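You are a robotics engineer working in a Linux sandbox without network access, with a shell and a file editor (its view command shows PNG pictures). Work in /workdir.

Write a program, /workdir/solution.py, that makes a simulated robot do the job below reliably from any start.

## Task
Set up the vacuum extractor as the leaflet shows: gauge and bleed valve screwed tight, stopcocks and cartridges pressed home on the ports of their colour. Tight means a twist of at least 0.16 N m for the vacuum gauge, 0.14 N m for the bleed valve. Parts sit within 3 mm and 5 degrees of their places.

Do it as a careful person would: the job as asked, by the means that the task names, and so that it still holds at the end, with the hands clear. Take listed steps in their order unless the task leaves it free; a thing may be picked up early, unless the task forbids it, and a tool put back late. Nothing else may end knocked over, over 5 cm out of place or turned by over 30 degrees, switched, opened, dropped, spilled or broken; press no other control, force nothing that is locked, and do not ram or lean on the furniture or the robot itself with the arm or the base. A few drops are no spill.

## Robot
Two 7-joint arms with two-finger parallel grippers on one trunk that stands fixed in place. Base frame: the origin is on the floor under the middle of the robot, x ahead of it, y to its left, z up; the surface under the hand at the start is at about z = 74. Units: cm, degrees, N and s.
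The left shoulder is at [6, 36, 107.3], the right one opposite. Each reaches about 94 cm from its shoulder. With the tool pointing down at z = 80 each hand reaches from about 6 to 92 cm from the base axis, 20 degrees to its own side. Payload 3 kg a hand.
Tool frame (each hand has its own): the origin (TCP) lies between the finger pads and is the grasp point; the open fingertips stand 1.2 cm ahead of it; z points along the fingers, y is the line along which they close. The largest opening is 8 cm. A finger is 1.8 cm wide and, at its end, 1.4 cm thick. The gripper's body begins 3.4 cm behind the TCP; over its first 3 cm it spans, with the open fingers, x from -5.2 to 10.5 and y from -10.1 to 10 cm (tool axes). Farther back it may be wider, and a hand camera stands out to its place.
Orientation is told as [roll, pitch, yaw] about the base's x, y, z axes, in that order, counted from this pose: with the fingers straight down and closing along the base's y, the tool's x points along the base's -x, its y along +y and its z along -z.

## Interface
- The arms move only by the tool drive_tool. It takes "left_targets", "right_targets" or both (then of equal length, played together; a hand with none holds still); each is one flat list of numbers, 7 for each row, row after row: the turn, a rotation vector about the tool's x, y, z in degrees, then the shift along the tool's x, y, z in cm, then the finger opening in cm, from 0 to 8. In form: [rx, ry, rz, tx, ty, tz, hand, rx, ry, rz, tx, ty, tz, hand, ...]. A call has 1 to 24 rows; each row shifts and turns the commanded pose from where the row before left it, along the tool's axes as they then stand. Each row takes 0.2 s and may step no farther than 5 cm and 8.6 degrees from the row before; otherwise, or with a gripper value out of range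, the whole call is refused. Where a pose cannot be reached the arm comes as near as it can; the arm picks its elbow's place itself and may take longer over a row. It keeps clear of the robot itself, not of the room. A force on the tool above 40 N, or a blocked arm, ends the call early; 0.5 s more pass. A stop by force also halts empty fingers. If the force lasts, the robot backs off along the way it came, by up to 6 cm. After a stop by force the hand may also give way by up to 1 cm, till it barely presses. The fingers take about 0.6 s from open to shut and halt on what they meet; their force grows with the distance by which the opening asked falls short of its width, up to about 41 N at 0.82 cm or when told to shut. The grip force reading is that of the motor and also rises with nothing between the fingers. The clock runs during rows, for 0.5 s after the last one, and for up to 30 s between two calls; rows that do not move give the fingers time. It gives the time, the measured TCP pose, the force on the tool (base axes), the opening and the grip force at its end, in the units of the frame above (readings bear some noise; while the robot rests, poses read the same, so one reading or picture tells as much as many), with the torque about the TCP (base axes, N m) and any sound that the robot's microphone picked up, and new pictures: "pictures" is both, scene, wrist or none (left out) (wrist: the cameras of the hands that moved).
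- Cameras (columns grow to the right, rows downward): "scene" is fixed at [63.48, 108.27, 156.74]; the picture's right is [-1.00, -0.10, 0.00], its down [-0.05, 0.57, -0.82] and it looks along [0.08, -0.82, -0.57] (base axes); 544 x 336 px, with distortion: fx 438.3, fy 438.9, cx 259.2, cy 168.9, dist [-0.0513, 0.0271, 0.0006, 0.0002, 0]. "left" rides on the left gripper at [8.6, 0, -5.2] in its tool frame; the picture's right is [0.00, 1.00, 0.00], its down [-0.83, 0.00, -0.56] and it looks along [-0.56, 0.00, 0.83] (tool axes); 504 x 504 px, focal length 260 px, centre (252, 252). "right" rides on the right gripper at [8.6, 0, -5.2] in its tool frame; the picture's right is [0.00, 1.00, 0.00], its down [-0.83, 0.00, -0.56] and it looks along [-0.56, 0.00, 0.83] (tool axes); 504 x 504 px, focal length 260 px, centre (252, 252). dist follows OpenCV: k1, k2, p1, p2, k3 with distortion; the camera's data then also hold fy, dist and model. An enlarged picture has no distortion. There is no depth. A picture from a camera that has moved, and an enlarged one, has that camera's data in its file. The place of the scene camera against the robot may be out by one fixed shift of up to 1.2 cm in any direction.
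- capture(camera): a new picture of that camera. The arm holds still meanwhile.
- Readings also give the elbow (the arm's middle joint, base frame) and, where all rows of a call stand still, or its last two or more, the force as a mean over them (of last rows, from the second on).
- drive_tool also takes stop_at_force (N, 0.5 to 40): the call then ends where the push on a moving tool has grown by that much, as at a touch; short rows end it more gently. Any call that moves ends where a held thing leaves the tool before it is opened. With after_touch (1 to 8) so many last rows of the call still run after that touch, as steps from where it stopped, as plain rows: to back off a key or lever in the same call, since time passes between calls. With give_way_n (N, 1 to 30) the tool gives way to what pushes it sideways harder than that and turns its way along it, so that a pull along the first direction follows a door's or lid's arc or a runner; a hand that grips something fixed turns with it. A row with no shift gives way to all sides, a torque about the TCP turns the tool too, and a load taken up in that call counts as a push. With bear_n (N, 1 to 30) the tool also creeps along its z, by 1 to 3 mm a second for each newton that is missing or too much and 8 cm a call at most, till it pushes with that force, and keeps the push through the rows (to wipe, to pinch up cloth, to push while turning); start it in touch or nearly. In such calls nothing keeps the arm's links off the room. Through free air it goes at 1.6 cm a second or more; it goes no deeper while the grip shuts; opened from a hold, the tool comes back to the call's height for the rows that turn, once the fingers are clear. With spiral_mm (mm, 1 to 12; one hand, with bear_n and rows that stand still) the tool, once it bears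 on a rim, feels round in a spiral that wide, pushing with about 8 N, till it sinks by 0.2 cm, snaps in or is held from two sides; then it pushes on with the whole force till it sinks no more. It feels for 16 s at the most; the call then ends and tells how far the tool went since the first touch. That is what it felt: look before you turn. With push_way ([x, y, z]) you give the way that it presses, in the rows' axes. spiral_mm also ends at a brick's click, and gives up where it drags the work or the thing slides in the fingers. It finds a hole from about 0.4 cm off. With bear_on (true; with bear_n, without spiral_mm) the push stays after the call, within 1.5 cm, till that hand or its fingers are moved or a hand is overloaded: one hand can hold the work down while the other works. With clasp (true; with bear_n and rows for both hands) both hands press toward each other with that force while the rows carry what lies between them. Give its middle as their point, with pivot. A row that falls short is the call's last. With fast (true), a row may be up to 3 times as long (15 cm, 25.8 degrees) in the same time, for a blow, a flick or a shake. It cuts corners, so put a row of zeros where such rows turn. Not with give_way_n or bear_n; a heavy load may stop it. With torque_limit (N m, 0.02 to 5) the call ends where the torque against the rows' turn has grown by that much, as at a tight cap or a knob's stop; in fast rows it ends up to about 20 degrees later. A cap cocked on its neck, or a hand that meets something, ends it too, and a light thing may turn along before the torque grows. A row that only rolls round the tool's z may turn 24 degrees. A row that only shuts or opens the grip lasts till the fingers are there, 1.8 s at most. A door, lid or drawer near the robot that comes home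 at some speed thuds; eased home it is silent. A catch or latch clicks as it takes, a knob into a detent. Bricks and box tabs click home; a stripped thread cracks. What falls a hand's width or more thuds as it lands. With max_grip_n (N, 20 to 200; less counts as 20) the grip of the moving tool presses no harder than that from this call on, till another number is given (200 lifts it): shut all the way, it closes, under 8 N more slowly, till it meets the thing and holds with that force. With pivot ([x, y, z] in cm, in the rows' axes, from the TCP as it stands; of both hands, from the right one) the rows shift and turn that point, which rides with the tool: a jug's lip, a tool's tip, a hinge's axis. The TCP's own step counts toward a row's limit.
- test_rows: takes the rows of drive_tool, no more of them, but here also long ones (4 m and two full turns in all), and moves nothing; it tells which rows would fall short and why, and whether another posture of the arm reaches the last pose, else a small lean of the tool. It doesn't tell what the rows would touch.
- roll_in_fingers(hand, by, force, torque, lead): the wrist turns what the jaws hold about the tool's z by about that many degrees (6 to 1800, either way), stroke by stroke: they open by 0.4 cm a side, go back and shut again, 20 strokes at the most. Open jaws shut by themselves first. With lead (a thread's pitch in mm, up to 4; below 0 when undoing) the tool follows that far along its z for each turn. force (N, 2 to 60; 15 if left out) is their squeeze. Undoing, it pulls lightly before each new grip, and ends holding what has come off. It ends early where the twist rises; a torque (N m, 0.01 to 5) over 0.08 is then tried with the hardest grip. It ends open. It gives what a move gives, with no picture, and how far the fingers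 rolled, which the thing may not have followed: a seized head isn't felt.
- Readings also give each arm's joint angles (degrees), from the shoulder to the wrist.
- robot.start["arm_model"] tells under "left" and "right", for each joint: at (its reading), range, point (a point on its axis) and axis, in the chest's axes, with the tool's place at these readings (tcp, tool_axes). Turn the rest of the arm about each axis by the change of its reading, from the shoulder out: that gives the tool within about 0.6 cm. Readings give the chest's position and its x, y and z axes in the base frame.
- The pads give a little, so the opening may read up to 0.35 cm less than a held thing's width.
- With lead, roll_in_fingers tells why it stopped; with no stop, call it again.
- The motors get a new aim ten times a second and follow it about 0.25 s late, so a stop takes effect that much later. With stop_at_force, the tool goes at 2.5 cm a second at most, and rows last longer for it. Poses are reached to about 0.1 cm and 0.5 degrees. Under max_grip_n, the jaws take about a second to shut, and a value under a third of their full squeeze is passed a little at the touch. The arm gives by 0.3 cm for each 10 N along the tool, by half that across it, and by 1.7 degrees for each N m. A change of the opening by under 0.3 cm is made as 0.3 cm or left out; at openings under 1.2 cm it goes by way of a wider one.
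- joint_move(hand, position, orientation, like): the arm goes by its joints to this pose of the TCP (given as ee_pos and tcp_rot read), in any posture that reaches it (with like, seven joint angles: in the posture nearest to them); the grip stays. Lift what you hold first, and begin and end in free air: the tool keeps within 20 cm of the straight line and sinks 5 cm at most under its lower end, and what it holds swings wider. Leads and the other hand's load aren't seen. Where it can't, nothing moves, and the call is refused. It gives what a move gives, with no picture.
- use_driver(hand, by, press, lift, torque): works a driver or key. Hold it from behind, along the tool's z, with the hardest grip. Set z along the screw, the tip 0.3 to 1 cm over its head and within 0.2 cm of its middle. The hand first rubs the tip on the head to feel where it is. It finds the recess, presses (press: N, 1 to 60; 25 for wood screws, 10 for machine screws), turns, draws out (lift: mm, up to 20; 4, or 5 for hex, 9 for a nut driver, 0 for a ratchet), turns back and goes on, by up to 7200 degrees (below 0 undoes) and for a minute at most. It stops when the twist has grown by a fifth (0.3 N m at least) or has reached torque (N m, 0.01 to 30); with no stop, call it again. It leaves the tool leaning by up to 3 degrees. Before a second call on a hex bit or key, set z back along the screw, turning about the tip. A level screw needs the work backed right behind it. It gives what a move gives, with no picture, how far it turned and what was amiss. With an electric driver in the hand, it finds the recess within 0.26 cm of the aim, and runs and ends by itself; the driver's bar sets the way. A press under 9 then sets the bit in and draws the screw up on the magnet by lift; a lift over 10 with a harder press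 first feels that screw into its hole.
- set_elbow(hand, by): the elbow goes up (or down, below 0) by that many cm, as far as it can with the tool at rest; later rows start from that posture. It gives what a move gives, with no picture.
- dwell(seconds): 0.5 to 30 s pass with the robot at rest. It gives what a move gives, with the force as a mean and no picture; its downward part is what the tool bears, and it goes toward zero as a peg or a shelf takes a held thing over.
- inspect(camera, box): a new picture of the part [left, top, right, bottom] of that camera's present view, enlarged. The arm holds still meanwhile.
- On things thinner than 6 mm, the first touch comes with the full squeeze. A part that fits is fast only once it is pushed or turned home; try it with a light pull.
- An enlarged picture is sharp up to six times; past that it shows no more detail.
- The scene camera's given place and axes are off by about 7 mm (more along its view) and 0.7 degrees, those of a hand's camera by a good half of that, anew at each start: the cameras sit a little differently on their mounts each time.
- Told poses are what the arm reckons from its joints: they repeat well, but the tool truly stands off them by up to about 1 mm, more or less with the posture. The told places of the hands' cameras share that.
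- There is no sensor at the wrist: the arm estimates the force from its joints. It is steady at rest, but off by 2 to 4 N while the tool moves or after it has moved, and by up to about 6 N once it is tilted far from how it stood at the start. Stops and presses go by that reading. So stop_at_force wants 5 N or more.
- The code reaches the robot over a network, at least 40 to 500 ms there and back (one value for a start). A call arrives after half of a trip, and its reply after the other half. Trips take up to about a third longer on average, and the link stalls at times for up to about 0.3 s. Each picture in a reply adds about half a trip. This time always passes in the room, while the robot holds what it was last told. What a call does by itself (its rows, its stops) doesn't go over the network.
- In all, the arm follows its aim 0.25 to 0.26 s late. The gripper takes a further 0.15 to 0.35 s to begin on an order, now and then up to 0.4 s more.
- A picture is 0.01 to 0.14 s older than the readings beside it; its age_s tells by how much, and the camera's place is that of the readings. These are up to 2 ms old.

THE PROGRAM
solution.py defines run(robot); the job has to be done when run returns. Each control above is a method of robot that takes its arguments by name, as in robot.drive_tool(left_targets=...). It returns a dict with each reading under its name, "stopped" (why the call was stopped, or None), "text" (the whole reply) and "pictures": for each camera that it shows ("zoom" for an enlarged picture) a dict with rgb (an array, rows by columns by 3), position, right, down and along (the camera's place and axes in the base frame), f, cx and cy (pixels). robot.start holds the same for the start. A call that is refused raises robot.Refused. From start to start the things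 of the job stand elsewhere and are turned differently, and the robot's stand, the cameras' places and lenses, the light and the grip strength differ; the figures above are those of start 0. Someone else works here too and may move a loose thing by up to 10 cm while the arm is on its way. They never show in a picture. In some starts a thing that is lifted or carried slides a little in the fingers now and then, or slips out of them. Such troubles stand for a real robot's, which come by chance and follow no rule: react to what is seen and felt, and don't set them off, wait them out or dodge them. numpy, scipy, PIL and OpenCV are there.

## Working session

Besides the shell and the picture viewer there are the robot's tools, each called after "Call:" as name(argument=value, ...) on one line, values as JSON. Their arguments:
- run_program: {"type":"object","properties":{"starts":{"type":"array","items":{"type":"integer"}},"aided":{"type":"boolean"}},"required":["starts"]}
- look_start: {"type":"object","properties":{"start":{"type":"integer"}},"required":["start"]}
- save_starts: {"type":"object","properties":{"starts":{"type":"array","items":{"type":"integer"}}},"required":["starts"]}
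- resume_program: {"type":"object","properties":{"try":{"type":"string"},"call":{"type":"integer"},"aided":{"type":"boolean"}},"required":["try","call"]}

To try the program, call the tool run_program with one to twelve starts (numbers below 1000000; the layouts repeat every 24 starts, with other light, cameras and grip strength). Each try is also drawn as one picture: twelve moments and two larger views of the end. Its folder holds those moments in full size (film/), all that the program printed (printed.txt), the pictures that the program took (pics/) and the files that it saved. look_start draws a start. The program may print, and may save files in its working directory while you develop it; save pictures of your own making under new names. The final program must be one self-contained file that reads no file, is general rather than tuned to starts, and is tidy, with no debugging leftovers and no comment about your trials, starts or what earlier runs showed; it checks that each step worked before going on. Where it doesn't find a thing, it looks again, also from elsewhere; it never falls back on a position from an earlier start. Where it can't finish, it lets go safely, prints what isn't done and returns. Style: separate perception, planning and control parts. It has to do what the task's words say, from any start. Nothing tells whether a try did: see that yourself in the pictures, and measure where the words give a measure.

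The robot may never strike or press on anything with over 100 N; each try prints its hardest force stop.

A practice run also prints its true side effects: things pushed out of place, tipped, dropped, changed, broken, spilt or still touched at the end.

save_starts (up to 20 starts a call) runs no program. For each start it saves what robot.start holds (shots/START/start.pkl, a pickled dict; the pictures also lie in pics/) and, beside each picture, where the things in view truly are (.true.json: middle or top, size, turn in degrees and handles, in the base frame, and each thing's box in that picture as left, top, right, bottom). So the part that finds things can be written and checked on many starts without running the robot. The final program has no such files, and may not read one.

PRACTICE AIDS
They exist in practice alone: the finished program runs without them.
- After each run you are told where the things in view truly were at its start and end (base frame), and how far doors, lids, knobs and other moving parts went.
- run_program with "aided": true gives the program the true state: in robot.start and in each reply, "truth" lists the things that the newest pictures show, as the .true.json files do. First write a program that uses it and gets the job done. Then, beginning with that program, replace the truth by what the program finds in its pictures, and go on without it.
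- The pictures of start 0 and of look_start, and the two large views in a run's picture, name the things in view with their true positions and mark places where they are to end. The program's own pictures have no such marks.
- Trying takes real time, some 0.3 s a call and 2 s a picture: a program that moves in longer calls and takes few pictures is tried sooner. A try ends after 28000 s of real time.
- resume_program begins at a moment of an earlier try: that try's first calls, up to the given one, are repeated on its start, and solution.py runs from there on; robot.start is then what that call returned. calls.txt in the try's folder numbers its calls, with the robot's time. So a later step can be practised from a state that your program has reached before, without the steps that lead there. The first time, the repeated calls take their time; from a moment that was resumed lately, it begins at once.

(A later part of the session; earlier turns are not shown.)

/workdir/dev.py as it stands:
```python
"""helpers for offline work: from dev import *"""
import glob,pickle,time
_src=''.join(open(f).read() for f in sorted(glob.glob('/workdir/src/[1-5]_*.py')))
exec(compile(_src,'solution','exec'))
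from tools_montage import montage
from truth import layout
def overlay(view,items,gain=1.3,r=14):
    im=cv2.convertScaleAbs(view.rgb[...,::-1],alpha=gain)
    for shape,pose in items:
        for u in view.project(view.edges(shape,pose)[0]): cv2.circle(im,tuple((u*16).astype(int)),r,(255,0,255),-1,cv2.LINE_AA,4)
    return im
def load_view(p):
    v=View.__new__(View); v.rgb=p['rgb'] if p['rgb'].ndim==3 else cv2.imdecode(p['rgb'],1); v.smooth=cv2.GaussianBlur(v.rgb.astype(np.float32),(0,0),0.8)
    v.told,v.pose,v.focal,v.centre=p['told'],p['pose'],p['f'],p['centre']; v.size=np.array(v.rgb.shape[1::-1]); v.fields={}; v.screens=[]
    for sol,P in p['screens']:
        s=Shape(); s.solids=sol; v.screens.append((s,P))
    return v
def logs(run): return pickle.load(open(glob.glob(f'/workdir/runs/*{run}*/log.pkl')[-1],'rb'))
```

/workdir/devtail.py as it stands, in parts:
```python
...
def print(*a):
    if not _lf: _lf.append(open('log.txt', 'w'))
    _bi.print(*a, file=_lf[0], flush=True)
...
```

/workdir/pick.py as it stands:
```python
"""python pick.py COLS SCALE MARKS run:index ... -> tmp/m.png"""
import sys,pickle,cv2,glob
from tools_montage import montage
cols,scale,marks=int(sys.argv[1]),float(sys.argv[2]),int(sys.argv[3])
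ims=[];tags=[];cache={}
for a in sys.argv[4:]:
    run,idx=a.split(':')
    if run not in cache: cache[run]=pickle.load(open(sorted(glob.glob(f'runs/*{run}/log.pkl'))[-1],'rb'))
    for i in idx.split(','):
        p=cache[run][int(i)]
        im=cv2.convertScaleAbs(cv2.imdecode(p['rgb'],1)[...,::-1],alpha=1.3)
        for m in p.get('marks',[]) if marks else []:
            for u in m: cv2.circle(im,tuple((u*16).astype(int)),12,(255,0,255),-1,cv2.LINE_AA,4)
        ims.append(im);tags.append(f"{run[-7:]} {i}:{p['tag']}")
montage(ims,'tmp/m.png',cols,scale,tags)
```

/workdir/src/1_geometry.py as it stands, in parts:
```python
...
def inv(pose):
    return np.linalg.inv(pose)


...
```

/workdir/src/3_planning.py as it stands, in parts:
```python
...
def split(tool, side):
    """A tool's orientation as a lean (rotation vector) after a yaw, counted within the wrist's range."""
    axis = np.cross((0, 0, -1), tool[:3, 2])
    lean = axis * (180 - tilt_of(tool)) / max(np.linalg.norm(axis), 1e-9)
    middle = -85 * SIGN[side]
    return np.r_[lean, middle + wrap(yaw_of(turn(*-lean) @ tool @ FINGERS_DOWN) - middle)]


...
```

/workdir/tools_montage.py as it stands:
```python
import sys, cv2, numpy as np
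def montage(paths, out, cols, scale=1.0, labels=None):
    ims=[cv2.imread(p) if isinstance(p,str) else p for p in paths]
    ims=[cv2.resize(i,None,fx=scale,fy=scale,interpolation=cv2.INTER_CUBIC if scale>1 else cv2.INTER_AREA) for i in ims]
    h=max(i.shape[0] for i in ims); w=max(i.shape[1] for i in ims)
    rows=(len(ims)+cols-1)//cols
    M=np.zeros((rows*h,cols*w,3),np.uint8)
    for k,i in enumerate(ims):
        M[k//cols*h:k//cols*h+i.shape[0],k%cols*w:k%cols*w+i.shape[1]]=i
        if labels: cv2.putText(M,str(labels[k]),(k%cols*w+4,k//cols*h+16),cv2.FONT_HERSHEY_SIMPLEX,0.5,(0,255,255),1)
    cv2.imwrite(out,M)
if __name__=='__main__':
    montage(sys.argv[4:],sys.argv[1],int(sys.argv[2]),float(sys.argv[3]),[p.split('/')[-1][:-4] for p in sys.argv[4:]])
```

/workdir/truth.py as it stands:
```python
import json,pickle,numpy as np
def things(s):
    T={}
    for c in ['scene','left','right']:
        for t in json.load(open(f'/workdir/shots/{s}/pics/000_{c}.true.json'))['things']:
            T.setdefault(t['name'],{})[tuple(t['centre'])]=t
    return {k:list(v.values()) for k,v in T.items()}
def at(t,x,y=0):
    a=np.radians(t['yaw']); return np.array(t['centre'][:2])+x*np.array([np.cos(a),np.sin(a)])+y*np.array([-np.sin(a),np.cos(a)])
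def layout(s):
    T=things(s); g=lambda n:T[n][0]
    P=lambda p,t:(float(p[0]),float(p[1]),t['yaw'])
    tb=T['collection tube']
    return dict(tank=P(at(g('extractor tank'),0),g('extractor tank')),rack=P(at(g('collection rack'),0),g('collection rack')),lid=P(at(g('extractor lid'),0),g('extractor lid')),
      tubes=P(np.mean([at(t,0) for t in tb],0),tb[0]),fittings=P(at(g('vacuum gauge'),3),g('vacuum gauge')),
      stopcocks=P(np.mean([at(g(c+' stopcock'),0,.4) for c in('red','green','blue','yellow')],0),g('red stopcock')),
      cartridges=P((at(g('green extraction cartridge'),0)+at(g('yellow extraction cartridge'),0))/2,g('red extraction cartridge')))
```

```bash
cd /workdir && python pick.py 3 0.9 1 023_start59:90,91,92,93,94,87; ls runs/023_start59/film; sed -n '290,298p' runs/023_start59/calls.txt
```

```text
00_0s.png
01_34s.png
02_66s.png
03_99s.png
04_129s.png
05_166s.png
06_210s.png
07_267s.png
08_388s.png
09_579s.png
10_715s.png
11_851s.png
290 703.2 s inspect
291 704.5 s drive_tool
292 706.3 s drive_tool
293 708.4 s drive_tool
294 709.8 s drive_tool
295 710.0 s inspect
296 711.7 s drive_tool
297 715.0 s drive_tool
298 715.1 s inspect
```

View /workdir/tmp/m.png

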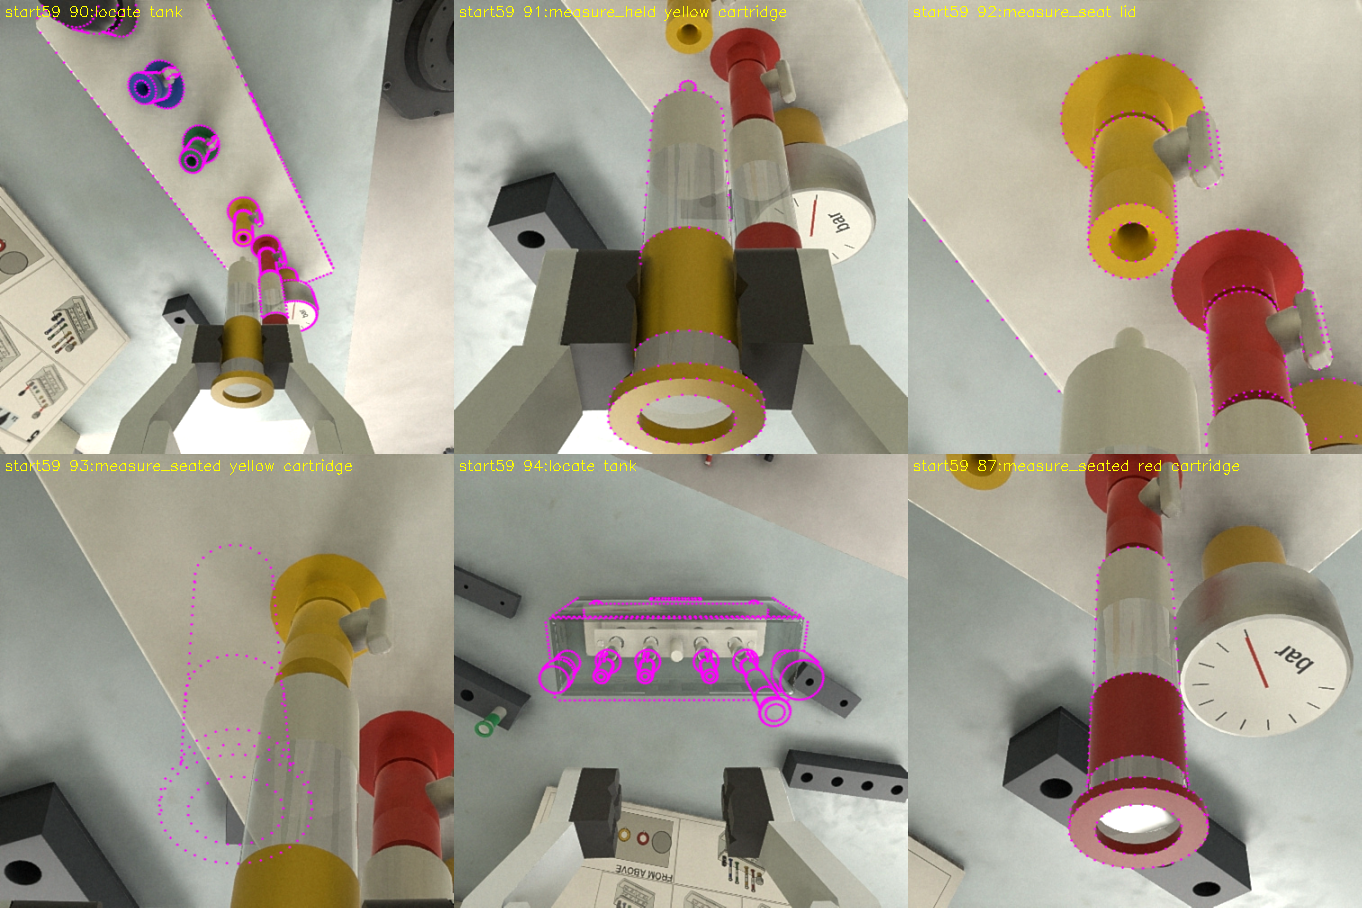

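```bash
cd /workdir && cat > _t.py <<'EOF'
from dev import *
L=logs('023_start59')
for i in (85,87,91,92,93,94):
    p=L[i]; print(i,p['tag'],p['call'],p['tool'][:3,3].round(2),split(p['tool'],'right').round(1),'open',round(2*(p['screens'][0][0][-4][1][1]-0.71),2), 'part in tool',(inv(p['tool'])@p['poses'][0])[:3,3].round(2))
EOF
python _t.py; ls runs/023_start59/pics | tail -20 | tr '\n' ' '
```

```text
85 measure_held red cartridge 272 [65.5  11.18 98.38] [ 8.4 -5.   0.  60.3] open 1.49 part in tool [ 0.96 -0.01  5.99]
87 measure_seated red cartridge 278 [ 65.54  11.04 100.03] [ 8.1 -3.9  0.  60.6] open 2.98 part in tool [ 1.62 -0.05 10.33]
91 measure_held yellow cartridge 289 [66.92  7.53 98.8 ] [-0.1 -0.1 -0.  80.7] open 1.49 part in tool [-0.    0.07  6.24]
92 measure_seat lid 290 [66.92  7.53 98.8 ] [-0.1 -0.1 -0.  80.7] open 1.49 part in tool [ 2.46 -1.27 15.51]
93 measure_seated yellow cartridge 295 [ 66.85   7.55 100.07] [-0.6  0.1  0.  80.3] open 2.98 part in tool [-0.08  0.   10.52]
94 locate tank 298 [ 63.85   2.72 111.08] [-4.9 14.2  0.  20.6] open 2.98 part in tool [-13.99   0.31  34.65]
356_zoom.json 356_zoom.png 359_zoom.json 359_zoom.png 362_zoom.json 362_zoom.png 364_zoom.json 364_zoom.png 367_zoom.json 367_zoom.png 368_scene.json 368_scene.png 369_left.json 369_left.png 370_right.json 370_right.png 371_zoom.json 371_zoom.png 372_zoom.json 372_zoom.png 
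```

View /workdir/runs/023_start59/film/10_715s.png

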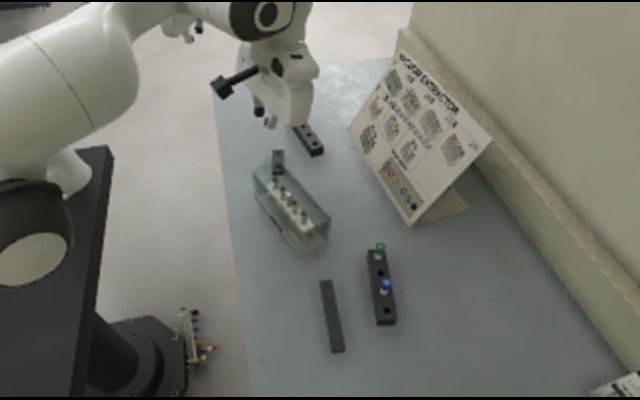

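```bash
cd /workdir && sed -n '/  rescue right/,$p' runs/023_start55/log.txt | grep -v "^  \[.*measure_seat\|!short" | cut -c1-200 | head -70
```

```text
  rescue right lean [  0.   0.   0. 117.] hold [ 0.82 -0.15  2.59] axis in tool [-1.    0.    0.01] 2.75 cpu 0
  [92] measure blue stopcock 0.65 (65.99 -19.88 74.63 | yaw -154.94 tilt 90.67) change [-0.01 -0.07  0.02] rot [-0.1  -0.03  0.15] blue
    grasp blue stopcock o 1.88 call 304
  [93] measure_held blue stopcock 0.64 (65.96 -19.93 78.69 | yaw -152.91 tilt 90.14) change [ 0.08  0.02 -0.13] rot [ 2.16 -0.54 -0.26] 
    drive {}  call 307 t 807.9 [63.92, -18.09, 85.03] [86.9, -89.8, 48.4] F [-1.5, -0.6, -0.7] Tz -0.16 o 1.88 35.1 row 18 (right hand): the force on the tool passed its limit at 46 N (the readings ar
the right hand met something on its way
    drive {}  call 309 t 811.7 [63.87, -18.07, 85.03] [25.9, -89.7, 109.3] F [-0.1, -2.9, -1.1] Tz -0.3 o 1.88 35.7 row 8 (right hand): the force on the tool passed its limit at 49 N (the readings are
the right hand met something on its way
    drive {}  call 311 t 815.7 [64.27, -17.92, 84.56] [10.4, -86.4, 123.3] F [-2.3, 2.4, 1.7] Tz -0.01 o 1.88 35.3 row 8 (right hand): the force on the tool passed its limit at 83 N (the readings are 
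the right hand met something on its way
    drive {}  call 313 t 819.6 [63.9, -18.16, 85.03] [88.6, -89.6, 46.6] F [-0.9, -1.9, -2.1] Tz -0.14 o 1.88 35.1 row 8 (right hand): the force on the tool passed its limit at 47 N (the readings are 
the right hand met something on its way
  lay right [ 60.  -30.   75.3] [  0.   0.   0. 120.] (61.61 -32.13 74.70 | dir 120 tilt 90.2) cpu 2
    drive {'stop_at_force': 6}  call 317 t 832.3 [60.05, -29.88, 75.35] [-0.4, -0.5, 120.0] F [-0.6, 1.6, -0.1] Tz 0.0 o 1.88 35.0 row 7 (right hand): touch 
== find blue stopcock call 319 t 836 real 1038 cpu 111
  lost at (61.66 -32.00 74.71 | yaw -148.98 tilt 89.74)
  [94] telltales blue stopcock [[60.8, -30.2, 75.0]]
  [95] settle blue stopcock True (61.75 -32.01 74.60 | dir 120 tilt 90.4) [(0.54, 90, np.float64(-0.36)), (0.54, 90, np.float64(-0.36)), (0.5, 92, np.float64(-0.05))]
  FOUND blue stopcock on None mid [ 60.9 -30.5  74.6] (61.75 -32.01 74.60 | dir 120 tilt 90.4) truth [([60.5, -30.7, 74.5], -150.0, 90)]
  rescue right lean [-23. -14.  -0. -60.] hold [0.82 0.6  2.68] axis in tool [ 0.89  0.   -0.45] 2.0 cpu 1
  [97] measure blue stopcock 0.72 (61.68 -31.91 74.59 | yaw -149.84 tilt 90.33) change [ 0.01 -0.12 -0.01] rot [-0.06 -0.01  0.14] blue
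    drive {'stop_at_force': 7}  call 335 t 885.1 [60.35, -29.56, 75.88] [0.1, -26.9, -59.2] F [-2.2, 0.7, -0.1] Tz 0.03 o 1.97 0.1 row 3 (right hand): touch 
the fingers met the blue stopcock too early
== find blue stopcock call 336 t 886 real 1089 cpu 133
  lost at (61.68 -31.91 74.59 | yaw -149.84 tilt 90.33)
  [98] telltales blue stopcock [[60.8, -30.2, 75.0]]
  [99] settle blue stopcock True (61.82 -31.95 74.52 | dir 122 tilt 90.3) [(0.61, 90, np.float64(-0.11)), (0.6, 90, np.float64(-0.11)), (0.6, 90, np.float64(-0.11))]
  FOUND blue stopcock on None mid [ 60.9 -30.5  74.5] (61.82 -31.95 74.52 | dir 122 tilt 90.3) truth [([60.5, -30.7, 74.5], -149.0, 90)]
  rescue right lean [  0.   0.   0. 122.] hold [ 0.88 -0.13  2.6 ] axis in tool [-1.  0.  0.] 2.75 cpu 0
  [101] measure blue stopcock 0.65 (61.75 -31.91 74.55 | yaw -148.87 tilt 90.11) change [ 0.04 -0.07  0.02] rot [-0.15 -0.03 -0.14] blue
    grasp blue stopcock o 1.9 call 353
  [102] measure_held blue stopcock 0.58 (61.76 -31.94 78.64 | yaw -147.11 tilt 89.99) change [ 0.07 -0.03 -0.14] rot [-16.02  -0.15  -0.24] 
    drive {}  call 356 t 960.3 [71.09, -15.33, 86.09] [4.0, -87.7, 112.6] F [-1.3, -0.2, 1.5] Tz -0.1 o 1.9 35.1 row 22 (right hand): the force on the tool passed its limit at 68 N (the readings are f
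the right hand met something on its way
    drive {}  call 358 t 964.3 [70.68, -15.91, 86.48] [159.0, -89.2, -42.3] F [-2.1, -1.4, 1.6] Tz -0.22 o 1.9 35.0 row 9 (right hand): the force on the tool passed its limit at 40 N (the readings are
the right hand met something on its way
    drive {}  call 360 t 968.4 [70.72, -15.78, 86.39] [130.7, -89.6, -13.5] F [-3.5, -0.4, 2.5] Tz -0.23 o 1.9 35.4 row 9 (right hand): the force on the tool passed its limit at 40 N (the readings are
the right hand met something on its way
    drive {}  call 362 t 972.5 [70.72, -15.87, 86.41] [136.9, -89.7, -19.5] F [-4.2, -0.3, 4.5] Tz -0.38 o 1.9 34.5 row 9 (right hand): the force on the tool passed its limit at 40 N (the readings are
the right hand met something on its way
  lay right [ 60.  -30.   75.3] [  1.   0.   0. 120.] (61.66 -32.14 74.67 | dir 120 tilt 89.6) cpu 2
    drive {'stop_at_force': 6}  call 366 t 985.3 [59.94, -29.94, 75.3] [0.2, -1.4, 120.2] F [-1.8, -0.1, -1.6] Tz 0.03 o 1.9 35.1 row 7 (right hand): touch 
== find blue stopcock call 368 t 989 real 1210 cpu 174
  lost at (61.60 -32.07 74.61 | yaw -102.53 tilt 89.19)
  [103] telltales blue stopcock [[60.2, -30.2, 75.0]]
  [104] settle blue stopcock True (61.50 -32.09 74.67 | dir 120 tilt 91.6) [(0.54, 92, np.float64(-0.37)), (0.54, 91, np.float64(-0.37)), (0.53, 91, np.float64(-0.78))]
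  FOUND blue stopcock on None mid [ 60.6 -30.6  74.6] (61.50 -32.09 74.67 | dir 120 tilt 91.6) truth [([60.3, -30.8, 74.5], -150.0, 90)]
  rescue right lean [-23. -14.  -0. -60.] hold [0.8  0.6  2.66] axis in tool [ 0.9   0.   -0.43] 2.0 cpu 1
  [106] measure blue stopcock 0.63 (61.43 -32.00 74.66 | yaw -151.73 tilt 91.57) change [ 0.01 -0.11 -0.01] rot [-0.01 -0.01  0.11] blue
    drive {'stop_at_force': 7}  call 384 t 1035.9 [60.08, -29.61, 75.85] [-0.1, -27.0, -59.5] F [-1.3, 1.9, -1.0] Tz -0.02 o 2.0 0.1 row 3 (right hand): touch 
the fingers met the blue stopcock too early
== find blue stopcock call 385 t 1037 real 1255 cpu 196
  lost at (61.43 -32.00 74.66 | yaw -151.73 tilt 91.57)
  [107] telltales blue stopcock [[60.5, -30.2, 75.0]]
  [108] settle blue stopcock True (61.54 -32.07 74.58 | dir 121 tilt 91.4) [(0.59, 91, np.float64(-0.12)), (0.59, 91, np.float64(-0.12)), (0.56, 92, np.float64(-0.86))]
  FOUND blue stopcock on None mid [ 60.6 -30.6  74.5] (61.54 -32.07 74.58 | dir 121 tilt 91.4) truth [([60.3, -30.8, 74.5], -149.0, 90)]
  rescue right lean [  0.   0.   0. 121.] hold [ 0.88 -0.12  2.58] axis in tool [-1.    0.    0.02] 2.75 cpu 1
  [110] measure blue stopcock 0.50 (61.49 -32.04 74.59 | yaw -153.36 tilt 91.39) change [ 0.03 -0.05  0.01] rot [-0.04 -0.03  0.04] blue
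    grasp blue stopcock o 1.9 call 402
  [111] measure_held blue stopcock 0.59 (61.49 -32.21 78.66 | yaw -149.93 tilt 90.31) change [ 0.1  -0.01 -0.08] rot [-2.16 -1.07 -0.08] 
    drive {}  call 405 t 1105.1 [65.31, -17.66, 85.09] [152.5, -89.6, -21.3] F [-0.4, -1.9, 0.5] Tz -0.06 o 1.9 34.9 row 23 (right hand): the force on the tool passed its limit at 44 N (the readings a
the right hand met something on its way
    drive {}  call 407 t 1109.1 [65.2, -17.74, 85.07] [166.6, -89.1, -35.3] F [-3.3, 0.1, 0.1] Tz -0.24 o 1.9 35.8 row 8 (right hand): the force on the tool passed its limit at 40 N (the readings are 
the right hand met something on its way
    drive {}  call 409 t 1113.0 [65.35, -17.7, 85.17] [165.6, -89.3, -34.4] F [-1.5, -1.4, 1.1] Tz -0.19 o 1.9 35.1 row 8 (right hand): the force on the tool passed its limit at 40 N (the readings are
the right hand met something on its way
    drive {}  call 411 t 1117.0 [65.25, -17.71, 85.09] [166.1, -89.1, -34.8] F [-2.3, -1.7, -1.2] Tz -0.33 o 1.9 34.4 row 8 (right hand): the force on the tool passed its limit at 42 N (the readings a
the right hand met something on its way
  lay right [ 60.  -30.   75.4] [  1.   0.   0. 120.] (61.65 -32.14 74.64 | dir 120 tilt 89.7) cpu 2
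    drive {'stop_at_force': 6}  call 415 t 1130.2 [60.06, -29.99, 75.33] [-0.2, -1.3, 119.9] F [-2.1, 0.3, -0.3] Tz 0.01 o 1.9 35.1 row 7 (right hand): touch 
```

```bash
cd /workdir && sed -n '/== green stopcock/,/== blue stopcock/p' runs/023_start56/log.txt | cut -c1-220; echo; grep -n "locate cartridge" runs/023_start64/log.txt | cut -c1-150; echo; grep -B6 -A6 "tank slipped" runs/023_start67/log.txt | grep -v short | cut -c1-220; grep "limit" runs/023_start67/log.txt | cut -c1-250;  grep -B6 -A3 "has been moved" runs/023_start48/log.txt | grep -v short | cut -c1-220
```

```text
== green stopcock call 223 t 602 real 746 cpu 58
  [69] locate stopcock holder 0.86 (74.11 -25.12 74.01 | yaw -84.75 tilt 0.03) change [-0.02  0.1   0.01] rot [0.   0.02 0.03] 
  [70] measure green stopcock 0.88 (74.68 -31.88 74.63 | yaw -84.41 tilt 0.13) change [ 0.04 -0.05 -0.  ] rot [ 0.1  -0.03  0.33] green
    grasp green stopcock o 1.1 call 230
  [71] locate tank 0.75 (68.11 4.99 73.98 | yaw -70.08 tilt 0.04) change [ 0.02  0.08 -0.02] rot [ 0.01  0.06 -0.03] 
  [72] measure_held green stopcock 0.58 (68.82 2.38 89.76 | yaw -68.80 tilt 5.06) change [-0.05  0.07 -0.  ] rot [ 0.35 -4.94 -1.03] 
  [73] measure_seat lid 0.86 (68.09 4.98 83.30 | yaw -70.11 tilt 0.05) change [-0. -0.  0.] rot [-0.    0.   -0.02] 
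    drive {'stop_at_force': 8}  call 237 t 625.3 [69.26, 2.5, 90.97] [0.6, 5.0, 48.6] F [0.6, -2.6, 2.2] Tz 0.09 o 1.1 41.7 row 4 (right hand): touch 
    inserted lid (0.04 0.00 0.06 | yaw -0.12 tilt 0.28) lean 5 yaw 49 o 1.1
    drive {'stop_at_force': 20}  call 238 t 627.6 [69.27, 2.54, 90.84] [0.5, 4.9, 48.7] F [-0.2, -2.4, 2.8] Tz 0.12 o 1.1 42.2 row 9 (right hand): touch snap
  [74] measure_seated green stopcock 0.74 (69.04 2.35 86.94 | yaw -68.07 tilt 0.29) change [-0.    0.   -0.01] rot [ 0.28 -0.1   2.04] 
== blue stopcock call 241 t 631 real 789 cpu 62

145:  [83] locate cartridge holder 0.60 (85.05 -18.29 74.01 | yaw -56.61 tilt 0.02) change [-0.02 -0.05  0.02] rot [ 0.01 -0.01  0.16] 
146:  [84] locate cartridge holder 0.55 (85.06 -18.30 74.00 | yaw -56.66 tilt 0.03) change [ 0.01  0.01 -0.01] rot [ 0.01  0.01 -0.05] 
147:  [85] locate cartridge holder 0.59 (85.06 -18.26 73.99 | yaw -56.57 tilt 0.02) change [-0.03  0.02 -0.01] rot [-0.01 -0.01  0.09] 
148:  [86] locate cartridge holder 0.61 (85.05 -18.28 74.00 | yaw -56.64 tilt 0.02) change [ 0.01 -0.02  0.01] rot [ 0.   -0.   -0.06] 

  calib [-0.08 -0.12  1.07] [-0.1   0.11  0.08] (60.28 30.18 74.00 | yaw -92.22 tilt 0.01) [0.88, 0.92, 0.84, 0.87, 0.88]
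== tank call 30 t 79 real 119 cpu 21
  [9] locate tank 0.82 (71.63 4.73 74.02 | yaw -86.13 tilt 0.04) change [0.01 0.13 0.01] rot [ 0.03  0.01 -0.09] 
    grasp tank o 0.59 call 35
    drive {}  call 37 t 94.3 [66.51, 4.27, 86.99] [1.8, -0.4, -83.5] F [1.4, -0.7, -0.1] Tz 0.02 o 0.0 0.1 row 6 (left hand): the force on the tool passed its limit at 40 N (the readings are from after the stop) 
the tank slipped in the fingers
  [10] search 0.63 (71.10 4.72 73.92 | yaw -86.02 tilt 0.05) next 0.23
  [11] locate tank 0.83 (71.03 4.64 74.00 | yaw -85.86 tilt 0.06) change [ 0.08 -0.08 -0.  ] rot [0.06 0.01 0.16] 
    grasp tank o 0.59 call 47
    drive {}  call 37 t 94.3 [66.51, 4.27, 86.99] [1.8, -0.4, -83.5] F [1.4, -0.7, -0.1] Tz 0.02 o 0.0 0.1 row 6 (left hand): the force on the tool passed its limit at 40 N (the readings are from after the stop) 
  [8] locate tank 0.76 (70.52 3.26 73.97 | yaw -90.53 tilt 0.05) change [-0.01 -0.08 -0.02] rot [-0.04 -0.03 -0.13] 
    grasp tank o 0.61 call 33
  [9] locate tank 0.24 (69.07 2.08 73.99 | yaw -89.98 tilt 0.04) change [-0.08  0.07  0.  ] rot [0.04 0.01 0.02] 
  [10] search 0.55 (69.17 10.24 73.89 | yaw -90.93 tilt 0.02) next 0.27
the tank has been moved
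  [11] locate tank 0.79 (69.02 10.33 73.98 | yaw -90.85 tilt 0.06) change [-0.09 -0.15 -0.02] rot [0.05 0.01 0.09] 
    grasp tank o 0.61 call 47
```

```bash
cd /workdir && python pick.py 3 0.9 1 023_start56:70,72,74 023_start64:83,84,85
```

```text
(no output)
```

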